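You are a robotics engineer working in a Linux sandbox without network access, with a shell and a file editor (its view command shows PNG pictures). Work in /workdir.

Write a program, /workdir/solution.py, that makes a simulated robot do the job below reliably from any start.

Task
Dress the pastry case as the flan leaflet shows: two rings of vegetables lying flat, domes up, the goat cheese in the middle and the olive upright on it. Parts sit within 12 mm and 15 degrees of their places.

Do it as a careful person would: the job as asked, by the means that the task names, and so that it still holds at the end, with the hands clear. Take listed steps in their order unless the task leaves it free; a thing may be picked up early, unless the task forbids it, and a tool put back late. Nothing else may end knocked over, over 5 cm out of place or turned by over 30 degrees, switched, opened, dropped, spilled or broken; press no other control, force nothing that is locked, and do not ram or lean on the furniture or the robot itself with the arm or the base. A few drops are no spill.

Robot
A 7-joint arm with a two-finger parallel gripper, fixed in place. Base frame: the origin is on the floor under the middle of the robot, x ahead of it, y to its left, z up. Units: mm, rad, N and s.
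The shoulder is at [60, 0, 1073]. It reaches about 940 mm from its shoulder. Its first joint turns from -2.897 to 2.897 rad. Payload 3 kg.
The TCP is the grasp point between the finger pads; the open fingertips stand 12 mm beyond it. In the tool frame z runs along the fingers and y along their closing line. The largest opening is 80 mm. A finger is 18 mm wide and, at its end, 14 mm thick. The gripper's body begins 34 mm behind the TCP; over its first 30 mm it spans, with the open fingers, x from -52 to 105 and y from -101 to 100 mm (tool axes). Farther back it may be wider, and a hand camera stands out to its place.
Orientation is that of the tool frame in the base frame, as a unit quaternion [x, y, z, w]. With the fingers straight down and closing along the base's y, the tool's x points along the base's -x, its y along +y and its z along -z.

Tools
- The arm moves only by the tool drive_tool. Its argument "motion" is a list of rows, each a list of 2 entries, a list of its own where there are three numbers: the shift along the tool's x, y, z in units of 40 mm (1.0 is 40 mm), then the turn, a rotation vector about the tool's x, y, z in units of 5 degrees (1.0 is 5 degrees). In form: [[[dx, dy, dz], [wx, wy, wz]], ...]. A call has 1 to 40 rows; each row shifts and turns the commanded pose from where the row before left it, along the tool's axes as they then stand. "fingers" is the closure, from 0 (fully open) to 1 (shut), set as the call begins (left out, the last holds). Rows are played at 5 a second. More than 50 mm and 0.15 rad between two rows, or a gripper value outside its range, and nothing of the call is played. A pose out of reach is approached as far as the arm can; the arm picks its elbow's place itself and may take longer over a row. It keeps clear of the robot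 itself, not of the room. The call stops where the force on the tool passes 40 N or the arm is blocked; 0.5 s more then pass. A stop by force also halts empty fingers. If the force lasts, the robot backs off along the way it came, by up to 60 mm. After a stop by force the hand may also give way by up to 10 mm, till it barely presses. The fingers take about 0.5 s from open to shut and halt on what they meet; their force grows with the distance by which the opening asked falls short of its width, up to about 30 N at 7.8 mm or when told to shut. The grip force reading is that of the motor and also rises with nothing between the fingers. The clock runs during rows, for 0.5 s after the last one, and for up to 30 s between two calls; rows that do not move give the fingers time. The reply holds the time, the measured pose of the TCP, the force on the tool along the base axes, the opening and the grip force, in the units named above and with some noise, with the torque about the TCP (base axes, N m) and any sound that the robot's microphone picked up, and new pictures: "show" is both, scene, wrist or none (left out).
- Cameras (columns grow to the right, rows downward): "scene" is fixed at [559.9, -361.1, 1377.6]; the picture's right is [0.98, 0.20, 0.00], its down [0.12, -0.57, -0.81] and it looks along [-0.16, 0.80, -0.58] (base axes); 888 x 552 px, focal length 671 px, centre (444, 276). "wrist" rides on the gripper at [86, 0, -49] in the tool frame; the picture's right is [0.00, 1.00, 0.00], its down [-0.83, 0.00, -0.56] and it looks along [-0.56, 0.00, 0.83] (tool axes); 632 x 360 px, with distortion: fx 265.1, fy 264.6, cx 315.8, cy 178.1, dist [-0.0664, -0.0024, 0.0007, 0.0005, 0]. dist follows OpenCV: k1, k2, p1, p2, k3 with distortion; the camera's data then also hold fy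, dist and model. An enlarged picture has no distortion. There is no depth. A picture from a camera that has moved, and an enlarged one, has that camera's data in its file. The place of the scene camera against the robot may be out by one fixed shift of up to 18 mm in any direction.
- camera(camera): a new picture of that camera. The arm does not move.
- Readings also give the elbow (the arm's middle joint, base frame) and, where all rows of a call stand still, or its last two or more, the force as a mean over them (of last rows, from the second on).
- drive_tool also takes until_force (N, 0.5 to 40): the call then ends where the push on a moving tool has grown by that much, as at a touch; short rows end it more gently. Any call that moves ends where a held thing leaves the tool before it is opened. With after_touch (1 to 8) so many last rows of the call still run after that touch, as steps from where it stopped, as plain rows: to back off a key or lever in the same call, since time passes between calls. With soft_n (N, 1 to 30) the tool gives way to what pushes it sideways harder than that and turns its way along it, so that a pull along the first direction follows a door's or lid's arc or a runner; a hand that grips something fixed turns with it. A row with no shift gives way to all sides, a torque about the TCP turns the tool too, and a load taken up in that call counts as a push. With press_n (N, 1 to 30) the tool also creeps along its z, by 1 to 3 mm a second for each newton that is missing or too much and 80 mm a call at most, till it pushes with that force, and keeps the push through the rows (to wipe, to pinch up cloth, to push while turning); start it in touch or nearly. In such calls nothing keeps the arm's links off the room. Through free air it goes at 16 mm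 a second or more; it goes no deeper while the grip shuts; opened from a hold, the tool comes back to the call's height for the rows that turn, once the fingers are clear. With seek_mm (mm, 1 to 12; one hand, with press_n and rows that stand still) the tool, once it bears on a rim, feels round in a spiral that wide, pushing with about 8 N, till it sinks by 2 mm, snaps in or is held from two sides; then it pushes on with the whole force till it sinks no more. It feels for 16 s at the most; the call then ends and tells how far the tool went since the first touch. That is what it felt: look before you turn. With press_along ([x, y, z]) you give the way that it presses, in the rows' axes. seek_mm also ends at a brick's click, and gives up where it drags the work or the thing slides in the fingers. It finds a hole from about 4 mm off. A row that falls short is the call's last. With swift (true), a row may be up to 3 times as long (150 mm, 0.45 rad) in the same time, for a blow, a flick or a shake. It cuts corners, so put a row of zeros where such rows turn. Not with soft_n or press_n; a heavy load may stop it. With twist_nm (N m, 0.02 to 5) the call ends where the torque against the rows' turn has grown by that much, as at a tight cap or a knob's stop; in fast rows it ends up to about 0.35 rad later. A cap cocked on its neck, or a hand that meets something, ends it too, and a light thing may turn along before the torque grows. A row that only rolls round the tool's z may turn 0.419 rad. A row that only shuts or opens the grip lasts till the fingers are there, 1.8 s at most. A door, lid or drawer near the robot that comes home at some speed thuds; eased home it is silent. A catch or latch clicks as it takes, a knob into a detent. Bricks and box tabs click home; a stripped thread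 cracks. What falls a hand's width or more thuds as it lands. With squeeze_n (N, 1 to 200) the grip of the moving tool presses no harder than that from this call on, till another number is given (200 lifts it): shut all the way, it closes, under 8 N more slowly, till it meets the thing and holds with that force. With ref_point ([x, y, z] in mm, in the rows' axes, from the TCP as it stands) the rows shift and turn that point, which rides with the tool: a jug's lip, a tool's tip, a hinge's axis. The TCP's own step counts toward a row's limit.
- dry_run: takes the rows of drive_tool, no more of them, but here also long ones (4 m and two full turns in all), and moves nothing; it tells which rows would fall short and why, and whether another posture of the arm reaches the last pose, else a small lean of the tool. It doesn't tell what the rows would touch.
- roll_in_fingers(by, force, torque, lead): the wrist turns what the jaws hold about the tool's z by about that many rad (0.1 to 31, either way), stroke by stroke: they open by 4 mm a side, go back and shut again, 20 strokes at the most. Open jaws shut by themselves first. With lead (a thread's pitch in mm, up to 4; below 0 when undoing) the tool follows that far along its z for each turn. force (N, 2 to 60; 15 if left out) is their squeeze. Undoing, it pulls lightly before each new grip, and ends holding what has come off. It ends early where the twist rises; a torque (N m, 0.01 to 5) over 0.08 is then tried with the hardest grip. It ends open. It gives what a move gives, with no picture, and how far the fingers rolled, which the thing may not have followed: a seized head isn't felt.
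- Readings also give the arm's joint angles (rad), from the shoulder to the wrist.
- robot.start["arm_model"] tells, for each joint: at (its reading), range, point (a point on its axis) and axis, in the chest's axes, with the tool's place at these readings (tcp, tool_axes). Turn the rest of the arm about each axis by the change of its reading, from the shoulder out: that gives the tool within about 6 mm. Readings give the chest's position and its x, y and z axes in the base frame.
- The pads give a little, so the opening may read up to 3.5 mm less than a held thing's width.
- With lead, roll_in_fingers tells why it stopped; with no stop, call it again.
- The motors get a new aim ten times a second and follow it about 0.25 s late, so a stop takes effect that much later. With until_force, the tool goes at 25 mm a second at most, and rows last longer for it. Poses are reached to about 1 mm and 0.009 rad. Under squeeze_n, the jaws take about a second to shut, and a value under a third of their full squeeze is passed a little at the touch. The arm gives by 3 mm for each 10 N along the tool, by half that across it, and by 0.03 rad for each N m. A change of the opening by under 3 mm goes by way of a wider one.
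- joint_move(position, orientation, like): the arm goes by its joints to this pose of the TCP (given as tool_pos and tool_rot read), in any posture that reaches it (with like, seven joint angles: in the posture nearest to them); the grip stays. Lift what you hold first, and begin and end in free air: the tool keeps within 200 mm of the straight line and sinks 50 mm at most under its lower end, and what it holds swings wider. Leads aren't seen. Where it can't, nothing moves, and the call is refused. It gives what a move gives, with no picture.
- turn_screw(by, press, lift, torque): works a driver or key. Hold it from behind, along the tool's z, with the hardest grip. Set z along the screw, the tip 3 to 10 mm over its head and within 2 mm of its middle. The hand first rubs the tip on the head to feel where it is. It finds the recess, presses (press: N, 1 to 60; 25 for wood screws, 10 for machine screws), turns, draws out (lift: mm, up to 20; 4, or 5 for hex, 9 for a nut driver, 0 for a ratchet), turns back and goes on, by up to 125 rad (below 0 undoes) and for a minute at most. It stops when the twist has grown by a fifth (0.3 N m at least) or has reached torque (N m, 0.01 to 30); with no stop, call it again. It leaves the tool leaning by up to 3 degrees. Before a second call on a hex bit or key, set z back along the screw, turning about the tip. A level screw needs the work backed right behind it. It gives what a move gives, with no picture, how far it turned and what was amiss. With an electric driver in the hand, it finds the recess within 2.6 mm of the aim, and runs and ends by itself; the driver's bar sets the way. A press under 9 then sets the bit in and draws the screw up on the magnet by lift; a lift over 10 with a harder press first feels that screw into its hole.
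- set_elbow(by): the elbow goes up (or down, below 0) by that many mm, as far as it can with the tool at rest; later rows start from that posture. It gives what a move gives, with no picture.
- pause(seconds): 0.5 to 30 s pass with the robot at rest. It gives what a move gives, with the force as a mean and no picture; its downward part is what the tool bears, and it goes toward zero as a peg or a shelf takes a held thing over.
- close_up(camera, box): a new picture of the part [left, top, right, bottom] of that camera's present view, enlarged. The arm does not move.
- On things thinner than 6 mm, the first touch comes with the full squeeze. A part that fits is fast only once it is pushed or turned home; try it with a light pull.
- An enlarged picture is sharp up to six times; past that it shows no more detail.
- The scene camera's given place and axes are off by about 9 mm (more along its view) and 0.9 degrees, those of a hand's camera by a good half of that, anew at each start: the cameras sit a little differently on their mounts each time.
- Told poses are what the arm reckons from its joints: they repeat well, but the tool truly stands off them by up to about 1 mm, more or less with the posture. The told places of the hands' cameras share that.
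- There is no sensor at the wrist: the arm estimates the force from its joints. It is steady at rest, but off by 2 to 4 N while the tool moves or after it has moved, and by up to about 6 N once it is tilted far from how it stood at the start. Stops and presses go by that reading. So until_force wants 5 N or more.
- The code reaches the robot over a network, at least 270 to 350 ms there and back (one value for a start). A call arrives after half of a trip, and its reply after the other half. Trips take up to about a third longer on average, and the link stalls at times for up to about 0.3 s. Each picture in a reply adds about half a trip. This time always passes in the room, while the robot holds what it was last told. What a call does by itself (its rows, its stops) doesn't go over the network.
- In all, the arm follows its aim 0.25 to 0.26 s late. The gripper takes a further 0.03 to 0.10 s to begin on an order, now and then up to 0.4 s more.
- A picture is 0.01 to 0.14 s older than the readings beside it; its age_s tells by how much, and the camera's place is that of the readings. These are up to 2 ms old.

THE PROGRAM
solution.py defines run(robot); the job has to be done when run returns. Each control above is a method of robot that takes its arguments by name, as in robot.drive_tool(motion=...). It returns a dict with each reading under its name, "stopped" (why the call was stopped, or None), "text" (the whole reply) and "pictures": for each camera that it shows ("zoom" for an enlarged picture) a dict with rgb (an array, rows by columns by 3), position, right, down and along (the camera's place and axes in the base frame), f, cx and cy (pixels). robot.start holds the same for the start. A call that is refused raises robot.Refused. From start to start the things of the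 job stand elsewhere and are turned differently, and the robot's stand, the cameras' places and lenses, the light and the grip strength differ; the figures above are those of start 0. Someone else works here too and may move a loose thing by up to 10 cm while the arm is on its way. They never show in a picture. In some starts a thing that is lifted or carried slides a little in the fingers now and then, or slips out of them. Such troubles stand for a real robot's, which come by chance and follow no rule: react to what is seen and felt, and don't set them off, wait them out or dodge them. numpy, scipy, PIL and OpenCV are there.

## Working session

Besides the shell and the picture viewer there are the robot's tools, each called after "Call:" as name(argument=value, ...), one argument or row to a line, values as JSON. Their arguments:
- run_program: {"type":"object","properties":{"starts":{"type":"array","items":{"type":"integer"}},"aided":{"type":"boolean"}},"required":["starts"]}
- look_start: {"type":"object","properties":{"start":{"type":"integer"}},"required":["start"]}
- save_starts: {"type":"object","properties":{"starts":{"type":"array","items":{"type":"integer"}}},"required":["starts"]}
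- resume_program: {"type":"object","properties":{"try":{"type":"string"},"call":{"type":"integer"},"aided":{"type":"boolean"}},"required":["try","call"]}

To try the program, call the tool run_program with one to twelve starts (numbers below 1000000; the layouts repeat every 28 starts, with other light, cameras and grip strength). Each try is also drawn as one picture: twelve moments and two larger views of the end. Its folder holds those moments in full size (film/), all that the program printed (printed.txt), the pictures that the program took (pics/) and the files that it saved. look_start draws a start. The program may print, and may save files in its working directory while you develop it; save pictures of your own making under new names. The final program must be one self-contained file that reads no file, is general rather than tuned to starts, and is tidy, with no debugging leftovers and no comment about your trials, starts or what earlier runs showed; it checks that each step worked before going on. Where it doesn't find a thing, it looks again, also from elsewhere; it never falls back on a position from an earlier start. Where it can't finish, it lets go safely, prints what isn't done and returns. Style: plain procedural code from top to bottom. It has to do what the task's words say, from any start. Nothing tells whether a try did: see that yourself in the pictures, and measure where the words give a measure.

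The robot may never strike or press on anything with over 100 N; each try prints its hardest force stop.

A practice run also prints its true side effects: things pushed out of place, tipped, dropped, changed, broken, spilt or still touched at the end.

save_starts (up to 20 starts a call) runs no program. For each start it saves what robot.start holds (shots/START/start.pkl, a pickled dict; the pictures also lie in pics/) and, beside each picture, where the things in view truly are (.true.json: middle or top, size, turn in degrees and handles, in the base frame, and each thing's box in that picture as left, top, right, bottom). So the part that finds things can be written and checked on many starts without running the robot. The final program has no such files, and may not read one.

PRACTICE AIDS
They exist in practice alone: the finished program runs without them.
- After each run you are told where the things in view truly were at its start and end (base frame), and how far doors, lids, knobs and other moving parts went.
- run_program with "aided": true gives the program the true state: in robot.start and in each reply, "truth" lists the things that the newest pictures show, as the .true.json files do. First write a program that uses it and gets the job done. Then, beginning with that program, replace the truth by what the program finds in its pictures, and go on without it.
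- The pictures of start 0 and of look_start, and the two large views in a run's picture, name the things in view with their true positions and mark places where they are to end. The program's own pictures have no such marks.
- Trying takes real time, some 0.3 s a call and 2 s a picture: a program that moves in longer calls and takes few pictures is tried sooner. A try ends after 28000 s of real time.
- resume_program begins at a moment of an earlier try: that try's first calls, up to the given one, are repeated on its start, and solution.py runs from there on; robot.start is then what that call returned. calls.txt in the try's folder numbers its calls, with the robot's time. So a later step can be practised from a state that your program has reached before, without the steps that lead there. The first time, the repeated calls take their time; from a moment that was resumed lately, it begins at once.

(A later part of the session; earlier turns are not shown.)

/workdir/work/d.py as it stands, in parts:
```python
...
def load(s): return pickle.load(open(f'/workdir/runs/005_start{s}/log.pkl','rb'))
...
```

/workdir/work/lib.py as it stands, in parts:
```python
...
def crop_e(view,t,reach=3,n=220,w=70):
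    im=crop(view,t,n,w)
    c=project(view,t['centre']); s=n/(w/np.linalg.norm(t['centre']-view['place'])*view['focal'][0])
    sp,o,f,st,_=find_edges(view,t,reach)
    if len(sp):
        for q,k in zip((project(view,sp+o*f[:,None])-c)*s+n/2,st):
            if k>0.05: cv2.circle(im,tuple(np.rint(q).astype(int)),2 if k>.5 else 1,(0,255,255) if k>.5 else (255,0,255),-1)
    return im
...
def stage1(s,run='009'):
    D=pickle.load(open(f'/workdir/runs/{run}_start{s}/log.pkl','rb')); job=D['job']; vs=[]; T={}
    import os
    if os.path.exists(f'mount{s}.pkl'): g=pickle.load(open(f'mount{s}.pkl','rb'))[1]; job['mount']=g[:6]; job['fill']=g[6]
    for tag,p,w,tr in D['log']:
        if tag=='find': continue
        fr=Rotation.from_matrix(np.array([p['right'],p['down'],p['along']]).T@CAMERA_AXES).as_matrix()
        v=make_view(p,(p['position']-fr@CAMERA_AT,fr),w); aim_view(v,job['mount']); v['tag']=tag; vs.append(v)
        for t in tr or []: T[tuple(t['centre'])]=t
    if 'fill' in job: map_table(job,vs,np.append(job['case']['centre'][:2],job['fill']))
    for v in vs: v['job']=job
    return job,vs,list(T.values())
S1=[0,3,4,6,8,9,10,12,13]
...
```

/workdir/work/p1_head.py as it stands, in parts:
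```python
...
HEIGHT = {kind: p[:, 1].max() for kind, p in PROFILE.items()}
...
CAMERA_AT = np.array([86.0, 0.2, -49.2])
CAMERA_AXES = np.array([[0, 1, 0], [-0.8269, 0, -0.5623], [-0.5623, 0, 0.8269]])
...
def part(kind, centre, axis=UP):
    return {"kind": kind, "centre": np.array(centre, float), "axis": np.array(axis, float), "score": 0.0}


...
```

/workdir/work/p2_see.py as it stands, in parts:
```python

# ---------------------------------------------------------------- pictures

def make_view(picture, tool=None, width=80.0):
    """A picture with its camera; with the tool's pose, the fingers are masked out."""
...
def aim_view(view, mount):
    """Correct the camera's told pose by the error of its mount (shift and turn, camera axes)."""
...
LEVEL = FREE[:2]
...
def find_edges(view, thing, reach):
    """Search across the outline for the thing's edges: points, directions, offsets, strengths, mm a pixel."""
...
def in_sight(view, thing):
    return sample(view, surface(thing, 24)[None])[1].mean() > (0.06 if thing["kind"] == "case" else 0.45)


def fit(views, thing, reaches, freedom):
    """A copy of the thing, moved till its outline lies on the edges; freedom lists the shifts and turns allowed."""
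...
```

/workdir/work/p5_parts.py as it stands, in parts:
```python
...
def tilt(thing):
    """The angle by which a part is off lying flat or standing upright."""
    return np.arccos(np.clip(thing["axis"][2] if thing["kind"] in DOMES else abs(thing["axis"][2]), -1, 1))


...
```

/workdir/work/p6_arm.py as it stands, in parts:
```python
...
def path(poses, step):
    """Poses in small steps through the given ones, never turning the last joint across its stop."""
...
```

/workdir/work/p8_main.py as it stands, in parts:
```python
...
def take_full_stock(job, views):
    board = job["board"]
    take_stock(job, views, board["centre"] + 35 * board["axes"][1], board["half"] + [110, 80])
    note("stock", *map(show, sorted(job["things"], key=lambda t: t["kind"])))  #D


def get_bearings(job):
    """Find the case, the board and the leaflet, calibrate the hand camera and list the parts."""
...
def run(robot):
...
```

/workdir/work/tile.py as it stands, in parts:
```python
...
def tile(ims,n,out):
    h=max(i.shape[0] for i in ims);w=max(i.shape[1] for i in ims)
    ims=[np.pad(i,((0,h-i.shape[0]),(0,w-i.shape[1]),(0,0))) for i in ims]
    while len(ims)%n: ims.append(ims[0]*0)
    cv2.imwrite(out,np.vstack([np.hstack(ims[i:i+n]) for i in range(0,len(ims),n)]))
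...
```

```bash
cd /workdir/runs/010_start6 && ls | head -30 && ls pics | head -8 && ls pics | wc -l && head -c 9000 out.txt
```

```text
calls.txt
film
film.png
log.pkl
out.txt
pics
printed.txt
solution.py
000_scene.json
000_scene.png
000_wrist.json
000_wrist.png
003_wrist.json
003_wrist.png
006_wrist.json
006_wrist.png
776
[9] table cas(507,455,787.0|0|0.87) [505.5 456.3 761. ] [856.5 325.5] -44.80 0.035 leaflet 0.94
[19] mount [-3.2  0.2 -0.9] [-0.4 -0.8  3.7] [770.7]
[19] table cas(509,453,787.7|0|0.93) [508.1 453.6 761.7] [856.5 325.5] -44.87 0.035 leaflet 0.95
[37] stock aub(737,497,758.2|0|0.82) aub(667,551,765.3|18|0.77) aub(432,278,764.4|21|0.76) aub(616,281,770.2|0|0.68) che(786,196,770.2|0|0.53) cou(223,574,770.2|0|0.83) cou(334,686,770.2|0|0.83) cou(510,732,758.2|0|0.83) cou(383,727,770.2|0|0.80) mus(173,630,770.7|0|0.86) mus(279,733,770.7|0|0.84) mus(225,685,770.7|0|0.83) oli(483,221,757.9|83|0.84) oni(734,81,770.2|0|0.75) oni(815,398,765.2|24|0.71) oni(606,141,770.2|0|0.60) tom(354,553,772.2|0|0.87) tom(448,676,772.2|0|0.82) tom(231,483,768.8|29|0.81) tom(410,618,772.2|0|0.79)
[37] mount [-2.3  0.7 -0.9] [ 1.9 -5.6  6.1] [770.6]
[37] table cas(509,452,787.6|0|0.93) [509.8 451.9 761.6] [858.  325.5] -45.13 0.036 leaflet 0.94
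[37] stock aub(738,495,758.1|0|0.84) aub(433,277,764.7|23|0.82) aub(668,551,764.6|17|0.81) aub(616,279,770.1|0|0.70) che(785,195,770.1|0|0.55) cou(335,685,770.1|0|0.91) cou(511,732,758.1|0|0.90) cou(223,574,770.1|0|0.90) cou(384,726,770.1|0|0.89) mus(225,685,770.6|0|0.95) mus(174,630,770.6|0|0.94) mus(279,733,770.6|0|0.94) oli(483,220,758.1|87|0.89) oni(733,80,770.1|0|0.77) oni(816,397,765.1|24|0.73) oni(606,140,770.1|0|0.59) tom(355,552,772.1|0|0.94) tom(449,676,772.1|0|0.90) tom(410,618,772.1|0|0.89) tom(232,483,768.5|24|0.84)
[39] case cas(509,452,787.6|0|0.92) [-0.1 -0.5  0. ]
[39] in case 20
[39] === place 0 tomato try 0 clock 95.5
[39] grip tom(355,552,772.1|0|0.94) cost -4.6 over 3.0 gap 6.0 open 6.0 yaw 15 lean 0 strain 0.0
[41] === place 0 tomato try 1 clock 99.5
[41] grip tom(410,618,772.1|0|0.89) cost -4.8 over 3.0 gap 6.0 open 6.0 yaw 82 lean 0 strain 0.0
[43] grip tom(410,618,772.1|0|0.87) cost -6.0 over 3.0 gap 6.0 open 6.0 yaw 97 lean 0 strain 0.0
[47] case cas(510,452,787.6|0|0.93) [ 0.4 -0.3  0. ]
[47] in case 19
[53] searched [410.  617.9 761.6] mus(225,685,770.6|0|0.95) mus(279,733,770.6|0|0.94) cou(223,574,770.1|0|0.90) cou(511,732,758.1|0|0.93) cou(335,686,770.1|0|0.91) cou(384,727,770.1|0|0.89) tom(449,676,772.1|0|0.84) tom(355,552,772.1|0|0.82) tom(331,631,772.1|0|0.75) 20
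[53] === place 0 tomato try 2 clock 126.2
[53] grip tom(449,676,772.1|0|0.84) cost -3.1 over 3.0 gap 6.0 open 6.0 yaw 135 lean 0 strain 0.6
[55] === place 0 tomato try 3 clock 132.7
[58] case cas(509,452,787.6|0|0.92) [-0.2 -0.3  0. ]
[58] in case 20
[76] stock aub(738,496,758.1|0|0.83) aub(433,277,764.7|23|0.80) aub(668,551,764.2|17|0.76) aub(616,280,770.1|0|0.70) che(786,195,770.1|0|0.54) cou(383,727,770.1|0|0.91) cou(511,732,758.1|0|0.90) cou(335,685,770.1|0|0.88) cou(223,574,770.1|0|0.85) mus(174,630,770.6|0|0.95) mus(279,733,770.6|0|0.94) mus(225,685,770.6|0|0.94) oli(483,220,758.0|88|0.84) oni(734,80,770.1|0|0.81) oni(816,397,764.4|25|0.78) oni(606,140,770.1|0|0.67) tom(355,552,772.1|0|0.94) tom(449,676,772.1|0|0.90) tom(330,631,772.1|0|0.89) tom(236,485,768.6|15|0.87)
[76] === place 0 tomato try 4 clock 166.3
[76] grip tom(330,631,772.1|0|0.89) cost -4.7 over 3.0 gap 6.0 open 6.0 yaw 38 lean 0 strain 0.0
[78] grip tom(330,631,772.1|0|0.88) cost -6.0 over 3.0 gap 6.0 open 6.0 yaw 52 lean 0 strain 0.0
[80] grip tom(330,631,772.1|0|0.83) cost -6.3 over 3.0 gap 6.0 open 6.0 yaw 53 lean 0 strain 0.0
[84] shut 37.9 2.7 [-0.2, 1.1, -0.1]
[86] held 0.38 -> 0.64 [-0.2  0.   4.5] [-5.3 -0.   5.5] turn 5 width 37.9
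[86] release cost -12.0 gap 5.0 room 3.0 miss 0.0 lift 0.0 flat -5 slant 0 yaw -20 lean 5 strain 0.0
[88] held 0.56 -> 0.63 [-5.5 -0.   9.9] [ 3.9 -0.  -5.1] turn -8 width 37.9
[89] down [-0.3  0.6 -0.3] [0.5, 2.1, 0.1] 37.9
[94] case cas(509,452,787.6|0|0.85) [-0.3  0.1  0. ]
[94] in case 20
[94] === place 1 tomato try 0 clock 216.6
[94] grip tom(236,485,768.6|15|0.87) cost -4.0 over 2.9 gap 6.0 open 6.0 yaw 13 lean 16 strain 0.0
[96] === place 1 tomato try 1 clock 222.3
[96] grip tom(449,676,772.1|0|0.90) cost -3.1 over 3.0 gap 6.0 open 6.0 yaw 82 lean 0 strain 0.5
[97] drive 11 [ 1.  -1.4  1.3] None
[98] grip tom(449,676,772.1|0|0.86) cost -4.3 over 3.0 gap 6.0 open 6.0 yaw 98 lean 0 strain 0.6
[100] grip tom(449,676,772.1|0|0.81) cost -4.6 over 3.0 gap 6.0 open 6.0 yaw 98 lean 0 strain 0.6
[104] shut 36.6 4.7 [0.9, 1.8, 1.3]
[106] held 0.70 -> 0.84 [-0.1  0.   4.6] [-1.4 -0.   1.6] turn -3 width 36.6
[106] release cost -12.2 gap 5.0 room 3.0 miss 0.0 lift 0.0 flat 3 slant 0 yaw 60 lean 3 strain 0.0
[108] held 0.57 -> 0.61 [-1.4 -0.   6.2] [-3.5  0.   4.2] turn 4 width 36.6
[109] down [-0.2  0.7 -1.2] [-0.2, 3.0, 1.2] 36.6
[114] case cas(509,452,787.6|0|0.91) [ 0.1 -0.1  0. ]
[114] in case 20
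[114] === place 2 tomato try 0 clock 259.3
[114] grip tom(355,552,772.1|0|0.91) cost -4.6 over 3.0 gap 6.0 open 6.0 yaw 98 lean 0 strain 0.0
[116] grip tom(353,552,769.0|3|0.96) cost -3.8 over 2.6 gap 6.0 open 6.0 yaw 110 lean 4 strain 0.0
[118] grip tom(355,552,772.1|0|0.83) cost -6.3 over 3.0 gap 6.0 open 6.0 yaw 112 lean 0 strain 0.0
[122] shut 36.6 5.2 [1.4, 2.6, 1.6]
[124] held 0.74 -> 0.83 [0.3 0.  5.2] [-1.8  0.   1.1] turn -4 width 36.6
[124] release cost -12.3 gap 5.0 room 3.0 miss 0.0 lift 0.0 flat -0 slant 0 yaw 120 lean 0 strain 0.0
[126] held 0.68 -> 0.73 [0.3 0.  5.2] [-1.7  0.   1. ] turn -4 width 36.6
[127] down [-0.3  0.2  0. ] [0.3, 1.7, -1.7] 36.6
[132] case cas(510,452,787.6|0|0.92) [0.4 0.  0. ]
[132] in case tom(572,387,778.5|2|0.96) 20
[132] === place 3 tomato try 0 clock 296.4
[134] grip tom(232,488,764.2|6|0.97) cost 5.7 over 1.3 gap 6.0 open 6.0 yaw 233 lean 28 strain 0.0
[136] grip tom(231,483,769.7|24|0.77) cost -6.3 over 3.6 gap 6.0 open 6.0 yaw 228 lean 25 strain 0.0
[140] shut 37.8 3.8 [-0.2, 0.5, -0.7]
[142] held 0.72 -> 0.87 [ 0.4 -0.   4.5] [-1.8 -0.   1. ] turn -1 width 37.8
[142] release cost -12.3 gap 5.0 room 3.0 miss 0.0 lift 0.0 flat 1 slant 0 yaw 210 lean 1 strain 0.0
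[144] held 0.54 -> 0.70 [-1.4 -0.   5.6] [-3.9  0.   5.2] turn 7 width 37.8
[144] release cost -12.3 gap 5.0 room 3.0 miss 0.0 lift 0.0 flat -6 slant 0 yaw 210 lean 6 strain 0.0
[146] held 0.63 -> 0.66 [-5.3 -0.  10.7] [ 0.8  0.  -0.5] turn 1 width 37.8
[147] down [-0.3  0.2 -0.5] [0.0, 1.0, 0.0] 37.8
[152] case cas(509,453,787.6|0|0.89) [0.  0.6 0. ]
[152] in case 20
[152] === place 4 courgette try 0 clock 337.6
[152] grip cou(511,732,758.1|0|0.90) cost 1.1 over 6.0 gap 6.0 open 6.0 yaw 232 lean 32 strain 0.4
[154] grip cou(512,731,758.1|0|0.71) cost -0.5 over 6.0 gap 6.0 open 6.0 yaw 232 lean 32 strain 0.4
[156] grip cou(511,732,758.1|0|0.69) cost -0.6 over 6.0 gap 6.0 open 6.0 yaw 232 lean 32 strain 0.4
[160] shut 37.0 4.5 [-1.2, 0.7, 0.0]
[162] held 0.42 -> 0.74 [-1.3  0.  11.1] [-2.  -0.   1.2] turn -9 width 37.0
[162] release cost -12.2 gap 5.0 room 3.0 miss 0.0 lift 0.0 flat 41 slant 0 yaw 190 lean 41 strain 0.0
[164] held 0.56 -> 0.87 [-3.3 -0.  12.4] [-0.4  0.   0.2] turn 8 width 36.8
[164] release cost -12.3 gap 5.0 room 3.0 miss 0.0 lift 0.0 flat 32 slant 0 yaw 190 lean 32 strain 0.0
[166] held 0.79 -> 0.79 [-3.7  0.  12.6] [ 0. -0. -0.] turn 0 width 36.8
[167] down [-0.5 -0.5 -0.6] [-0.8, 0.2, -0.1] 36.8
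[172] case cas(510,453,787.6|0|0.88) [0.3 0.5 0. ]
[172] in case tom(575,521,778.1|6|0.94) 20
[172] === place 5 courgette try 0 clock 376.5
[172] grip cou(383,727,770.1|0|0.91) cost -2.9 over 7.8 gap 6.0 open 6.0 yaw 232 lean 8 strain 0.2
[174] grip cou(383,727,770.1|0|0.87) cost -4.4 over 7.8 gap 6.0 open 6.0 yaw 232 lean 8 strain 0.2
[176] grip cou(383,727,770.1|0|0.83) cost -4.6 over 7.8 gap 6.0 open 6.0 yaw 232 lean 8 strain 0.2
[180] shut 36.5 5.3 [0.8, 0.8, -0.4]
[182] held 0.73 -> 0.82 [-0.5  0.  11.6] [-0.3  0.   0.1] turn 1 width 36.5
[182] release cost -10.9 gap 4.1 room 3.0 miss 0.0 lift 0.0 flat 8 slant 0 yaw 95 lean 8 strain 0.0
[184] held 0.75 -> 0.83 [-0.5  0.  11.6] [-0.1  0.   0. ] turn 1 width 36.5
[185] down [ 0.4  0.1 -0.4] [0.9, 2.1, -0.6] 36.5
[190] case cas(509,452,787.6|0|0.93) [-0.2 -0.5  0. ]
[190] in case tom(576,520,776.2|6|0.97) tom(572,387,778.4|3|0.96) tom(445,386,778.0|8|0.93) cou(604,428,777.3|4|0.84) 20
[190] === place 6 courgette try 0 clock 413.2
[190] grip cou(223,574,770.1|0|0.84) cost -4.8 over 8.5 gap 6.0 open 6.0 yaw 97 lean 0 strain 0.0
[192] grip cou(222,574,767.3|0|0.96) cost -6.0 over 5.6 gap 6.0 open 6.0 yaw 111 lean 1 strain 0.0
[194] grip cou(223,574,770.1|0|0.85) cost -6.3 over 8.5 gap 6.0 open 6.0 yaw 112 lean 0 strain 0.0
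[198] shut 36.6 4.1 [0.7, 1.0, 0.7]
[200] held 0.79 -> 0.80 [-0.   0.  11.6] [ 1.1  0.  -0.6] turn 1 width 36.6
[200] release cost -10.4 gap 4.2 room 3.0 miss 2.0 lift 0.0 flat -0 slant 0 yaw 190 lean 0 strain 0.0
[202] held 0.52 -> 0.59 [-0.   0.  11.6] [ 1.1 -0.  -0.6] turn 2 width 36.6
[203] down [ 0.8  1.4 -0.5] [0.4, 1.1, -0.4] 36.6
[208] case cas(510,453,787.6|0|0.89) [0.2 0.5 0. ]
[208] in case tom(575,520,776.0|4|0.99) tom(571,387,777.2|7|0.98) 20
[208] === place 7 courgette try 0 clock 452.1
[208] grip cou(335,686,770.1|0|0.82) cost -
```

```bash
cd /workdir/runs/010_start6 && head -20 calls.txt | cut -c1-200; cat printed.txt | head -20; cat /workdir/work/d.py /workdir/work/tile.py
```

```text
1 2.4 s drive_tool
2 4.8 s drive_tool
3 5.2 s camera
4 7.3 s drive_tool
5 7.7 s camera
6 9.9 s drive_tool
7 10.3 s camera
8 12.7 s drive_tool
9 13.1 s camera
10 17.4 s drive_tool
11 17.7 s camera
12 21.4 s drive_tool
13 21.8 s camera
14 24.4 s drive_tool
15 24.8 s camera
16 28.2 s drive_tool
17 28.7 s camera
18 31.9 s drive_tool
19 32.3 s camera
20 39.2 s drive_tool
Not done: no part sits properly at the place of: onion, cheese
import pickle,numpy as np,cv2,sys
sys.path.insert(0,'/workdir/work')
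from tile import tile
def load(s): return pickle.load(open(f'/workdir/runs/005_start{s}/log.pkl','rb'))
STARTS=[0,1,2,5,6,7,8,11]
import sys,cv2,numpy as np
def tile(ims,n,out):
    h=max(i.shape[0] for i in ims);w=max(i.shape[1] for i in ims)
    ims=[np.pad(i,((0,h-i.shape[0]),(0,w-i.shape[1]),(0,0))) for i in ims]
    while len(ims)%n: ims.append(ims[0]*0)
    cv2.imwrite(out,np.vstack([np.hstack(ims[i:i+n]) for i in range(0,len(ims),n)]))
if __name__=='__main__':
    tile([cv2.imread(f) for f in sys.argv[3:]],int(sys.argv[1]),sys.argv[2])
```

```bash
cd /workdir/work && cat > rp.py <<'EOF'
# loads a run's log; view(n) gives the wrist view of call n
from lib import *
import os,time
class Replay:
    class Refused(Exception): pass
    def __init__(s,run):
        s.dir=f'/workdir/runs/{run}'; s.start,s.log=pickle.load(open(s.dir+'/log.pkl','rb')); s.n=0
    def reply(s,n):
        name,k,r=s.log[n-1]; r=dict(r)
        r['pictures']={c:dict(p,rgb=cv2.imread(f'{s.dir}/pics/{n:03d}_{c}.png')[...,::-1].copy()) for c,p in r['pictures'].items()}
        return r
    def __getattr__(s,name):
        def call(**k):
            s.n+=1
            assert s.log[s.n-1][0]==name,(s.n,name,s.log[s.n-1][0])
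            return s.reply(s.n)
        return call
    def view(s,job,n):
        r=s.reply(n); p=r['pictures']['wrist']
        fr=Rotation.from_matrix(np.array([p['right'],p['down'],p['along']]).T@CAMERA_AXES).as_matrix()
        v=make_view(p,(p['position']-fr@CAMERA_AT,fr),r['width']); aim_view(v,job['mount']); v['job']=job; v['n']=n
        return v
    def shots(s): return [i+1 for i,(n,k,r) in enumerate(s.log) if 'wrist' in r['pictures']]
EOF
cat > e15.py <<'EOF'
from rp import *
import lib; lib.VERBOSE=True
R=Replay('010_start6')
job = {"robot": R, "reading": R.start, "mount": np.zeros(6), "things": [], "failed": []}
import cProfile,pstats
cProfile.run('get_bearings(job)','/tmp/prof')
pstats.Stats('/tmp/prof').sort_stats('cumtime').print_stats(28)
job.pop('robot'); pickle.dump(job,open('job010.pkl','wb'))
EOF
python e15.py | cut -c1-170 | tail -50; sed -n '/^\[4[2-9][0-9]\]/p' ../runs/010_start6/out.txt | cut -c1-200 | head -40
```

```text
[432] stock aub(605,474,779.1|0|0.58) aub(488,541,779.1|0|0.55) aub(423,428,779.1|0|0.51) aub(534,365,779.1|0|0.45) che(786,195,770.1|0|0.54) cou(535,546,779.1|0|0.80) cou(603,427,779.1|0|0.76) cou(48
[432] === place 14 onion try 0 clock 941.8
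[432] grip oni(816,397,765.3|26|0.77) cost 5.8 over 5.7 gap 6.0 open 6.0 yaw 209 lean 25 strain 0.7
[434] === place 14 onion try 1 clock 974.9
[436] === place 14 onion try 2 clock 977.1
[438] === place 14 onion try 3 clock 979.2
[440] drive 8 [-0.1 -2.   1.9] None
[441] case cas(510,452,787.6|0|0.88) [0.4 0.3 0. ]
[441] in case oni(458,467,776.1|2|0.73) aub(605,474,779.1|0|0.45) 19
[459] stock aub(605,474,779.1|0|0.58) aub(488,541,779.1|0|0.54) aub(423,428,779.1|0|0.49) aub(534,365,779.1|0|0.46) che(785,195,770.1|0|0.48) cou(535,546,779.1|0|0.83) cou(604,427,779.1|0|0.76) cou(48
[459] === place 14 onion try 4 clock 1014.0
[459] grip oni(816,397,765.3|25|0.79) cost 5.7 over 5.6 gap 6.0 open 6.0 yaw 209 lean 26 strain 0.7
[460] drive 25 [-1.1 -3.7 -2.4] None
[461] === place 14 onion try 5 clock 1050.5
[463] === place 14 onion try 6 clock 1052.6
[465] === place 14 onion try 7 clock 1055.0
[468] case cas(510,452,787.6|0|0.89) [0.3 0.3 0. ]
[468] in case aub(487,542,775.3|2|0.78) oni(458,467,776.4|4|0.74) 18
[485] drive 6 [ 1.1 -1.  -1.5] None
[486] stock aub(488,541,779.1|0|0.67) aub(605,474,779.1|0|0.59) aub(423,427,779.1|0|0.57) aub(535,365,779.1|0|0.55) che(786,195,770.1|0|0.55) cou(418,477,779.1|0|0.85) cou(535,546,779.1|0|0.83) cou(60
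[486] === place 14 onion try 8 clock 1089.0
[486] grip oni(816,397,765.1|24|0.75) cost 5.4 over 5.2 gap 6.0 open 6.0 yaw 208 lean 27 strain 0.7
[487] drive 21 [-0.3  1.8  1.1] None
[488] === place 14 onion try 9 clock 1112.9
[490] === place 14 onion try 10 clock 1115.0
[492] === place 14 onion try 11 clock 1117.4
[495] case cas(510,452,787.6|0|0.87) [0.4 0.1 0. ]
[495] in case aub(534,363,775.9|3|0.76) aub(487,542,775.8|2|0.75) oni(458,467,776.2|3|0.74) che(605,427,771.8|5|0.65) 18[ WARN:0@1.292] global loadsave.cpp:275 findDecoder imread_('/workdir/runs/010_start6/pics/005_wrist.png'): can't open/read file: check file path/integrity
Traceback (most recent call last):
  File "/workdir/work/e15.py", line 6, in <module>
    cProfile.run('get_bearings(job)','/tmp/prof')
    ~~~~~~~~~~~~^^^^^^^^^^^^^^^^^^^^^^^^^^^^^^^^^
  File "<string>", line 1, in <module>
  File "/workdir/work/p8_main.py", line 71, in get_bearings
    high = overview(job, centre, swing)
  File "/workdir/work/p8_main.py", line 31, in overview
    views.append(snap(job))
                 ~~~~^^^^^
  File "/workdir/work/p6_arm.py", line 134, in snap
    picture = job["robot"].camera(camera="wrist")["pictures"]["wrist"]
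              ~~~~~~~~~~~~~~~~~~~^^^^^^^^^^^^^^^^
  File "/workdir/work/rp.py", line 16, in call
    return s.reply(s.n)
           ~~~~~~~^^^^^
  File "/workdir/work/rp.py", line 10, in reply
    r['pictures']={c:dict(p,rgb=cv2.imread(f'{s.dir}/pics/{n:03d}_{c}.png')[...,::-1].copy()) for c,p in r['pictures'].items()}
                                ~~~~~~~~~~~~~~~~~~~~~~~~~~~~~~~~~~~~~~~~~~~^^^^^^^^^^
TypeError: 'NoneType' object is not subscriptable
```

```bash
cd /workdir/runs/010_start6 && ls pics/*.png | sed 's/pics.//' | sort -n | head -14 | tr '\n' ' '; ls pics/*.png | sed 's/pics.//' | sort -n | tail -3; grep camera calls.txt | head -12 | tr '\n' ';'; tail -3 calls.txt; cat pics/003_wrist.json | head -c 600
```

```text
000_scene.png 000_wrist.png 003_wrist.png 006_wrist.png 008_wrist.png 011_wrist.png 014_wrist.png 016_wrist.png 019_wrist.png 021_wrist.png 024_wrist.png 027_wrist.png 029_wrist.png 032_wrist.png 1022_wrist.png
1025_wrist.png
1027_wrist.png
3 5.2 s camera;5 7.7 s camera;7 10.3 s camera;9 13.1 s camera;11 17.7 s camera;13 21.8 s camera;15 24.8 s camera;17 28.7 s camera;19 32.3 s camera;21 39.5 s camera;23 43.0 s camera;25 45.8 s camera;963 2274.0 s drive_tool
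964 2274.4 s camera
965 2287.5 s drive_tool
{"position": [396.6, 336.0, 1202.5], "right": [-0.6459, 0.7635, 0.0005], "down": [0.73, 0.6174, 0.2931], "along": [0.2235, 0.1897, -0.9561], "f": 265.1, "cx": 315.8, "cy": 178.1, "fy": 264.6, "dist": [-0.0664, -0.0024, 0.0007, 0.0005, 0], "model": "radial", "age_s": 0.037}
```

```bash
cd /workdir/work && python - <<'EOF'
import re
s=open('rp.py').read()
s=s.replace("s.n=0\n","""s.n=0
        s.files={}
        for c in ('wrist','scene'):
            fs=sorted(glob.glob(f'{s.dir}/pics/*_{c}.png'),key=lambda f:int(os.path.basename(f).split('_')[0]))
            calls=[i+1 for i,(n,k,r) in enumerate(s.log) if c in r['pictures']]
            s.files.update({(n,c):f for n,f in zip(calls,fs[len(fs)-len(calls):])})
""",1)
s=s.replace("cv2.imread(f'{s.dir}/pics/{n:03d}_{c}.png')","cv2.imread(s.files[n,c])")
open('rp.py','w').write(s)
EOF
python e15.py | cut -c1-150 | grep -v '^$' | tail -42
```

```text
table cas(507,455,787.0|0|0.87) [505.47 456.3  761.  ] [856.5 325.5] -44.80 0.035 leaflet 0.94
mount [-3.22  0.17 -0.86] [-0.36 -0.8   3.67] [770.69]
table cas(509,453,787.7|0|0.93) [508.11 453.63 761.69] [856.5 325.5] -44.87 0.035 leaflet 0.95
stock aub(737,497,758.2|0|0.82) aub(667,551,765.3|18|0.77) aub(432,278,764.4|21|0.76) aub(616,281,770.2|0|0.68) che(786,196,770.2|0|0.53) cou(223,574,
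mount [-2.32  0.67 -0.93] [ 1.93 -5.63  6.1 ] [770.65]
table cas(509,452,787.6|0|0.93) [509.79 451.91 761.65] [858.  325.5] -45.13 0.036 leaflet 0.94
stock aub(738,495,758.1|0|0.84) aub(433,277,764.7|23|0.82) aub(668,551,764.6|17|0.81) aub(616,279,770.1|0|0.70) che(785,195,770.1|0|0.55) cou(335,685,
case cas(509,452,787.6|0|0.92) [-0.05 -0.48  0.  ]
in case 20
Wed Dec 23 13:30:37 2026    /tmp/prof
         16424506 function calls (16234503 primitive calls) in 38.742 seconds
   Ordered by: cumulative time
   List reduced from 518 to 28 due to restriction <28>
   ncalls  tottime  percall  cumtime  percall filename:lineno(function)
        1    0.000    0.000   38.742   38.742 {built-in method builtins.exec}
        1    0.003    0.003   38.742   38.742 <string>:1(<module>)
        1    0.000    0.000   38.739   38.739 /workdir/work/p8_main.py:65(get_bearings)
        3    0.013    0.004   27.756    9.252 /workdir/work/p5_parts.py:98(take_stock)
        2    0.000    0.000   27.540   13.770 /workdir/work/p8_main.py:59(take_full_stock)
      758    0.118    0.000   25.263    0.033 /workdir/work/p2_see.py:190(fit)
      115    0.001    0.000   24.162    0.210 /workdir/work/p5_parts.py:70(locate)
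    15791    0.021    0.000   23.371    0.001 /workdir/work/p2_see.py:196(<genexpr>)
    12165    0.400    0.000   23.349    0.002 /workdir/work/p2_see.py:174(edge_equations)
      132    0.001    0.000   22.051    0.167 /workdir/work/p5_parts.py:53(best_fit)
    12165    1.898    0.000   21.775    0.002 /workdir/work/p2_see.py:150(find_edges)
323032/145549    0.141    0.000   13.787    0.000 {built-in method builtins.sorted}
      470    0.001    0.000   13.034    0.028 /workdir/work/p5_parts.py:55(<genexpr>)
28349/15961    0.015    0.000   11.106    0.001 {built-in method builtins.max}
      307    0.001    0.000    9.014    0.029 /workdir/work/p5_parts.py:59(<genexpr>)
    18403    0.176    0.000    8.308    0.000 /workdir/work/p2_see.py:48(sample)
    12165    1.096    0.000    8.017    0.001 /workdir/work/p2_see.py:106(outline)
    18743    5.506    0.000    6.478    0.000 /workdir/work/p2_see.py:37(project)
   407840    5.706    0.000    5.706    0.000 {method 'reduce' of 'numpy.ufunc' objects}
        3    0.003    0.001    5.328    1.776 /workdir/work/p8_main.py:35(map_table)
    12165    0.541    0.000    4.916    0.000 /workdir/work/p2_see.py:134(screened)
    12514    0.262    0.000    4.434    0.000 /workdir/work/p2_see.py:61(likeness)
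    35623    0.167    0.000    4.359    0.000 /workdir/work/p1_head.py:105(across)
        2    0.000    0.000    4.179    2.090 /workdir/work/p8_main.py:98(set_mount)
        6    0.199    0.033    3.890    0.648 /workdir/work/p4_room.py:46(find_board)
       21    0.150    0.007    3.552    0.169 /workdir/work/p5_parts.py:80(candidates)
```

```bash
cd /workdir/work && cat > e16.py <<'EOF'
from rp import *
out={}
for s in S1:
    job,vs,T=stage1(s)
    take_full_stock(job,[v for v in vs if v['tag']!='high'][-9:])
    pickle.dump(job['things'],open(f'things{s}.pkl','wb'))
    for t in job['things']:
        if tilt(t)>0.01: continue
        for v in vs:
            if not in_sight(v,t): continue
            f=fit([v],t,[3,2],LEVEL)
            if f['score']<0.5: continue
            sp,o,fo,st,px=find_edges(v,f,2)
            top=sp[:,2]>f['centre'][2]+HEIGHT[f['kind']]/2-0.1
            low=sp[:,2]<f['centre'][2]-HEIGHT[f['kind']]/2+1.0
            m=lambda k:(np.sum((st*fo)[k])/st[k].sum() if st[k].sum()>3 else np.nan)
            out.setdefault(t['kind'],[]).append((s,px,m(top),m(~top&~low),m(low),m(top|~top)))
import warnings; warnings.simplefilter('ignore')
for k,a in out.items():
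    a=np.array(a); print(k,len(a))
    for lo,hi in ((0,.9),(.9,1.2),(1.2,1.6),(1.6,9)):
        b=a[(a[:,1]>lo)&(a[:,1]<=hi)]
        if len(b)>2: print('   px',lo,hi,len(b),'top/side/low/all',np.nanmean(b[:,2:],0),'sd',np.nanstd(b[:,2:],0))
    print('   by start',np.array([np.nanmean(a[a[:,0]==s,5]) for s in S1]))
EOF
python e16.py; python - <<'EOF'
import sys; sys.path.insert(0,'/workdir/work')
from lib import *
job,vs,T=stage1(0)
seen=set()
for t in T:
    if t['name'][:6] not in seen: seen.add(t['name'][:6]); print({k:v for k,v in t.items() if k in('name','size')})
EOF
```

```text
mushroom 244
   px 0.9 1.2 54 top/side/low/all [ nan 0.07 0.05 0.06] sd [ nan 0.13 0.15 0.12]
   px 1.2 1.6 34 top/side/low/all [ nan 0.07 0.07 0.07] sd [ nan 0.12 0.22 0.15]
   px 1.6 9 156 top/side/low/all [  nan  0.01 -0.02  0.  ] sd [ nan 0.11 0.21 0.13]
   by start [ 0.16 -0.02 -0.05  0.01  0.01 -0.02  0.04  0.06  0.03]
tomato 316
   px 0.9 1.2 62 top/side/low/all [  nan -0.47 -0.41 -0.44] sd [ nan 0.22 0.22 0.2 ]
   px 1.2 1.6 102 top/side/low/all [  nan -0.46 -0.36 -0.42] sd [ nan 0.17 0.16 0.16]
   px 1.6 9 150 top/side/low/all [  nan -0.57 -0.52 -0.55] sd [ nan 0.19 0.24 0.19]
   by start [-0.41 -0.53 -0.56 -0.47 -0.48 -0.38 -0.51 -0.58 -0.45]
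courgette 335
   px 0.9 1.2 63 top/side/low/all [-0.32  0.17 -0.55 -0.37] sd [0.11 0.42 0.53 0.15]
   px 1.2 1.6 92 top/side/low/all [-0.26 -0.15 -0.49 -0.33] sd [0.16 0.32 0.21 0.15]
   px 1.6 9 180 top/side/low/all [-0.21  0.17 -0.54 -0.28] sd [0.22 0.46 0.24 0.18]
   by start [-0.32 -0.37 -0.27 -0.19 -0.38 -0.34 -0.33 -0.28 -0.34]
aubergine 282
   px 0.9 1.2 54 top/side/low/all [-0.34 -0.4  -0.82 -0.48] sd [0.24 0.28 0.39 0.24]
   px 1.2 1.6 76 top/side/low/all [-0.32 -0.6  -0.64 -0.45] sd [0.3  0.22 0.3  0.26]
   px 1.6 9 152 top/side/low/all [-0.36 -0.79 -0.92 -0.56] sd [0.34 0.32 0.48 0.34]
   by start [-0.4  -0.63 -0.73 -0.37 -0.35 -0.6  -0.61 -0.48 -0.42]
olive 50
   px 0.9 1.2 7 top/side/low/all [  nan -0.82   nan -0.82] sd [ nan 0.18  nan 0.18]
   px 1.2 1.6 16 top/side/low/all [-0.4  -0.68 -0.49 -0.64] sd [0.16 0.12 0.14 0.11]
   px 1.6 9 27 top/side/low/all [-0.79 -0.96 -0.83 -0.94] sd [0.46 0.21 0.58 0.22]
   by start [-0.71 -0.99 -0.94   nan -0.82 -0.71   nan -0.88 -0.71]
onion 186
   px 0.9 1.2 37 top/side/low/all [-0.76 -0.2  -0.84 -0.74] sd [0.3  0.36 0.27 0.23]
   px 1.2 1.6 50 top/side/low/all [-0.69 -0.32 -0.57 -0.61] sd [0.3  0.24 0.22 0.23]
   px 1.6 9 99 top/side/low/all [-0.59 -0.01 -0.63 -0.55] sd [0.4  0.55 0.29 0.28]
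   by start [-0.64 -0.68 -0.63 -0.21 -0.75 -0.67 -0.43 -0.59 -0.58]
cheese 63
   px 0.9 1.2 10 top/side/low/all [ 0.72 -0.25 -0.38  0.46] sd [0.16 0.52 0.97 0.26]
   px 1.2 1.6 15 top/side/low/all [ 0.8  -0.28 -0.16  0.55] sd [0.19 0.21 0.55 0.19]
   px 1.6 9 38 top/side/low/all [ 1.02 -0.31 -0.37  0.63] sd [0.32 0.49 0.78 0.33]
   by start [ nan 0.73 0.67 1.02 0.23 0.46  nan 0.49  nan]
{'name': 'pastry case', 'size': [272.0, 272.0, 26.0]}
{'name': 'tomato half', 'size': [40.0, 40.0, 21.0]}
{'name': 'courgette round', 'size': [38.0, 38.0, 17.0]}
{'name': 'aubergine round', 'size': [40.0, 40.0, 17.0]}
{'name': 'onion round', 'size': [34.0, 34.0, 17.0]}
{'name': 'mushroom cap', 'size': [34.0, 34.0, 18.0]}
```

```bash
cd /workdir/work && grep -n -A14 "place 18" ../runs/010_start6/out.txt | cut -c1-190 | head -50
```

```text
283:[609] === place 18 cheese try 0 clock 1385.0
284-[609] grip che(786,194,770.5|5|0.68) cost -4.7 over 8.4 gap 6.0 open 6.0 yaw 21 lean 5 strain 0.0
285-[610] drive 10 [-1.3 -0.   1.6] None
286-[611] grip che(786,194,772.3|4|0.79) cost -6.0 over 9.9 gap 6.0 open 6.0 yaw 36 lean 4 strain 0.0
287-[613] grip che(785,194,770.1|0|0.60) cost -6.3 over 8.5 gap 6.0 open 6.0 yaw 38 lean 0 strain 0.0
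288-[617] shut 38.9 4.3 [0.0, 0.5, 1.5]
289-[619] held 0.37 -> 0.41 [ 0.2 -0.  12.3] [-0.1  0.   0.6] turn 4 width 38.9
290-[619] release cost -10.7 gap 5.0 room 3.0 miss 4.0 lift 0.0 flat -0 slant 0 yaw 40 lean 0 strain 0.0
291-[621] held 0.48 -> 0.55 [ 0.2 -0.  12.3] [ 1.6  0.  -1.6] turn 2 width 38.9
292-[622] down [ 0.3 -0.4  0.3] [0.8, 3.0, -0.3] 38.9
293-[627] case cas(509,452,787.6|0|0.90) [-0.5 -0.3  0. ]
294-[627] in case tom(573,386,775.1|8|0.95) cou(608,427,771.0|4|0.94) aub(422,427,774.9|3|0.88) cou(416,478,774.7|5|0.87) aub(488,543,773.4|1|0.86) aub(535,363,773.9|4|0.82) oni(547,491,773.
295-[627] === place 4 courgette try 6 clock 1422.8
296-[629] grip cou(601,430,775.4|0|0.91) cost 16.5 over 2.7 gap -0.2 open 1.8 yaw 129 lean 23 strain 0.0
297-[631] grip cou(603,428,779.1|0|0.83) cost 19.0 over 5.2 gap -0.8 open 1.8 yaw 128 lean 40 strain 0.0
--
342:[727] === place 18 cheese try 1 clock 1635.2
343-[730] case cas(511,452,787.6|0|0.90) [ 0.2 -0.1  0. ]
344-[730] in case oli(511,450,794.9|7|0.93) tom(446,386,778.0|3|0.92) aub(423,427,776.2|5|0.87) oni(547,491,775.4|4|0.72) aub(535,365,779.1|0|0.45) 19
345-[748] stock aub(489,540,779.1|0|0.65) aub(424,427,779.1|0|0.59) aub(605,474,779.1|0|0.58) aub(536,365,779.1|0|0.55) cou(419,476,779.1|0|0.86) cou(601,427,779.1|0|0.84) cou(536,546,779.1|
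346:[748] === place 18 cheese try 2 clock 1690.5
347-[751] case cas(510,452,787.6|0|0.90) [-0.4 -0.2  0. ]
348-[751] in case oli(510,450,794.9|5|0.87) aub(423,427,776.7|3|0.86) cou(417,477,776.8|5|0.84) aub(489,542,775.2|2|0.78) oni(547,490,775.4|1|0.68) 19
349-[769] stock aub(489,540,779.1|0|0.71) aub(424,427,779.1|0|0.66) aub(605,474,779.1|0|0.63) aub(535,365,779.1|0|0.52) cou(536,546,779.1|0|0.84) cou(601,426,779.1|0|0.83) cou(419,476,779.1|
350:[769] === place 18 cheese try 3 clock 1743.4
351-[772] case cas(510,452,787.6|0|0.90) [-0. -0.  0.]
352-[772] in case tom(446,386,778.3|2|0.95) oli(510,450,795.2|5|0.90) aub(423,427,776.5|4|0.89) oni(459,467,776.1|3|0.74) oni(547,491,775.4|2|0.71) aub(535,365,779.1|0|0.54) 19
353-[790] stock aub(606,474,779.1|0|0.59) aub(489,540,779.1|0|0.58) aub(424,427,779.1|0|0.51) aub(535,365,779.1|0|0.45) cou(535,546,779.1|0|0.80) cou(485,359,779.1|0|0.77) cou(601,427,779.1|
354:[790] === place 18 cheese try 4 clock 1797.3
355-[793] case cas(510,452,787.6|0|0.90) [-0.2 -0.1  0. ]
356-[793] in case cou(606,425,770.6|4|0.95) oli(510,450,795.1|7|0.92) tom(446,385,778.1|6|0.88) aub(489,542,775.6|3|0.78) aub(536,363,775.5|4|0.75) oni(460,467,777.1|8|0.74) oni(547,490,775.
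357-[811] stock aub(489,540,779.1|0|0.64) aub(424,427,779.1|0|0.60) aub(605,474,779.1|0|0.57) aub(536,365,779.1|0|0.53) cou(419,476,779.1|0|0.83) cou(536,546,779.1|0|0.79) cou(601,426,779.1|
358:[811] === place 18 cheese try 5 clock 1860.5
359-[814] case cas(510,452,787.6|0|0.91) [-0.  -0.2  0. ]
360-[814] in case oli(511,450,794.7|7|0.90) tom(446,386,778.1|2|0.89) tom(573,385,777.6|6|0.88) aub(423,427,776.6|3|0.85) aub(489,542,775.6|2|0.77) aub(536,364,775.8|3|0.75) oni(547,490,775.
361-[832] stock aub(489,540,779.1|0|0.68) aub(424,427,779.1|0|0.65) aub(605,474,779.1|0|0.58) aub(535,365,779.1|0|0.52) cou(601,427,779.1|0|0.83) cou(419,476,779.1|0|0.81) cou(536,546,779.1|
362:[832] === place 18 cheese try 6 clock 1911.3
363-[835] case cas(510,452,787.6|0|0.90) [-0.  -0.1  0. ]
364-[835] in case oli(510,450,795.5|7|0.93) aub(422,427,776.6|5|0.91) oni(459,467,776.1|3|0.75) oni(547,491,775.4|4|0.69) aub(535,365,779.1|0|0.54) 19
365-[836] drive 9 [-1.6 -1.3 -0. ] None
366-[853] stock aub(605,474,779.1|0|0.59) aub(489,540,779.1|0|0.58) aub(424,427,779.1|0|0.52) aub(535,365,779.1|0|0.45) cou(535,546,779.1|0|0.83) cou(601,427,779.1|0|0.75) cou(485,359,779.1|
367:[853] === place 18 cheese try 7 clock 1961.5
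368-[856] case cas(510,452,787.6|0|0.90) [-0.1  0.1  0. ]
369-[856] in case oli(510,450,795.3|7|0.93) cou(485,358,776.7|3|0.89) tom(447,384,778.1|8|0.86) cou(417,476,777.0|4|0.83) aub(489,542,775.5|2|0.82) aub(423,427,776.3|2|0.79) oni(460,467,776.
370-[874] stock aub(489,540,779.1|0|0.65) aub(424,427,779.1|0|0.61) aub(605,474,779.1|0|0.59) aub(536,365,779.1|0|0.56) cou(419,476,779.1|0|0.83) cou(601,426,779.1|0|0.82) cou(536,546,779.1|
371:[874] === place 18 cheese try 8 clock 2020.2
372-[877] case cas(510,452,787.6|0|0.90) [-0.1  0.   0. ]
373-[877] in case cou(485,357,771.4|4|0.97) oli(510,450,795.1|8|0.93) cou(603,426,777.1|4|0.85) aub(423,427,776.6|4|0.85) aub(536,364,775.9|3|0.78) oni(459,467,776.1|4|0.73) oni(547,490,775.
374-[895] stock aub(489,540,779.1|0|0.72) aub(424,427,779.1|0|0.64) aub(606,474,779.1|0|0.62) aub(535,365,779.1|0|0.52) cou(536,546,779.1|0|0.83) cou(601,427,779.1|0|0.83) cou(419,476,779.1|
375:[895] === place 18 cheese try 9 clock 2073.2
```

```bash
cd /workdir/work && cat > e17.py <<'EOF'
from rp import *
R=Replay('010_start6'); job=pickle.load(open('job010.pkl','rb'))
ims=[]
c=part('cheese',(785,194.5,770.1))
for n in (611,613):
    v=R.view(job,n); f=fit([v],c,[4,3,2],LEVEL); ims.append(crop_e(v,f,3,300))
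job['things']=[]
c=part('cheese',(510,450,779.1))
for n in (627,730,732+10,962,964):
    n=min(k for k in R.shots() if k>=n)
    v=R.view(job,n); f=fit([v],c,[4,3,2],LEVEL); ims.append(crop_e(v,f,3,300))
v=R.view(job,730); ims.append(crop_e(v,fit([v],part('aubergine',(535,365,779.1)),[4,3,2],LEVEL),3,300))
tile(ims,4,'t.png')
cv2.imwrite('t2.png',cv2.resize(R.reply(730)['pictures']['wrist']['rgb'][...,::-1],None,fx=2,fy=2,interpolation=cv2.INTER_CUBIC))
EOF
python e17.py
```

```text
Traceback (most recent call last):
  File "/workdir/work/e17.py", line 6, in <module>
    v=R.view(job,n); f=fit([v],c,[4,3,2],LEVEL); ims.append(crop_e(v,f,3,300))
  File "/workdir/work/rp.py", line 26, in view
    v=make_view(p,(p['position']-fr@CAMERA_AT,fr),r['width']); aim_view(v,job['mount']); v['job']=job; v['n']=n
                                                  ~^^^^^^^^^
KeyError: 'width'
```

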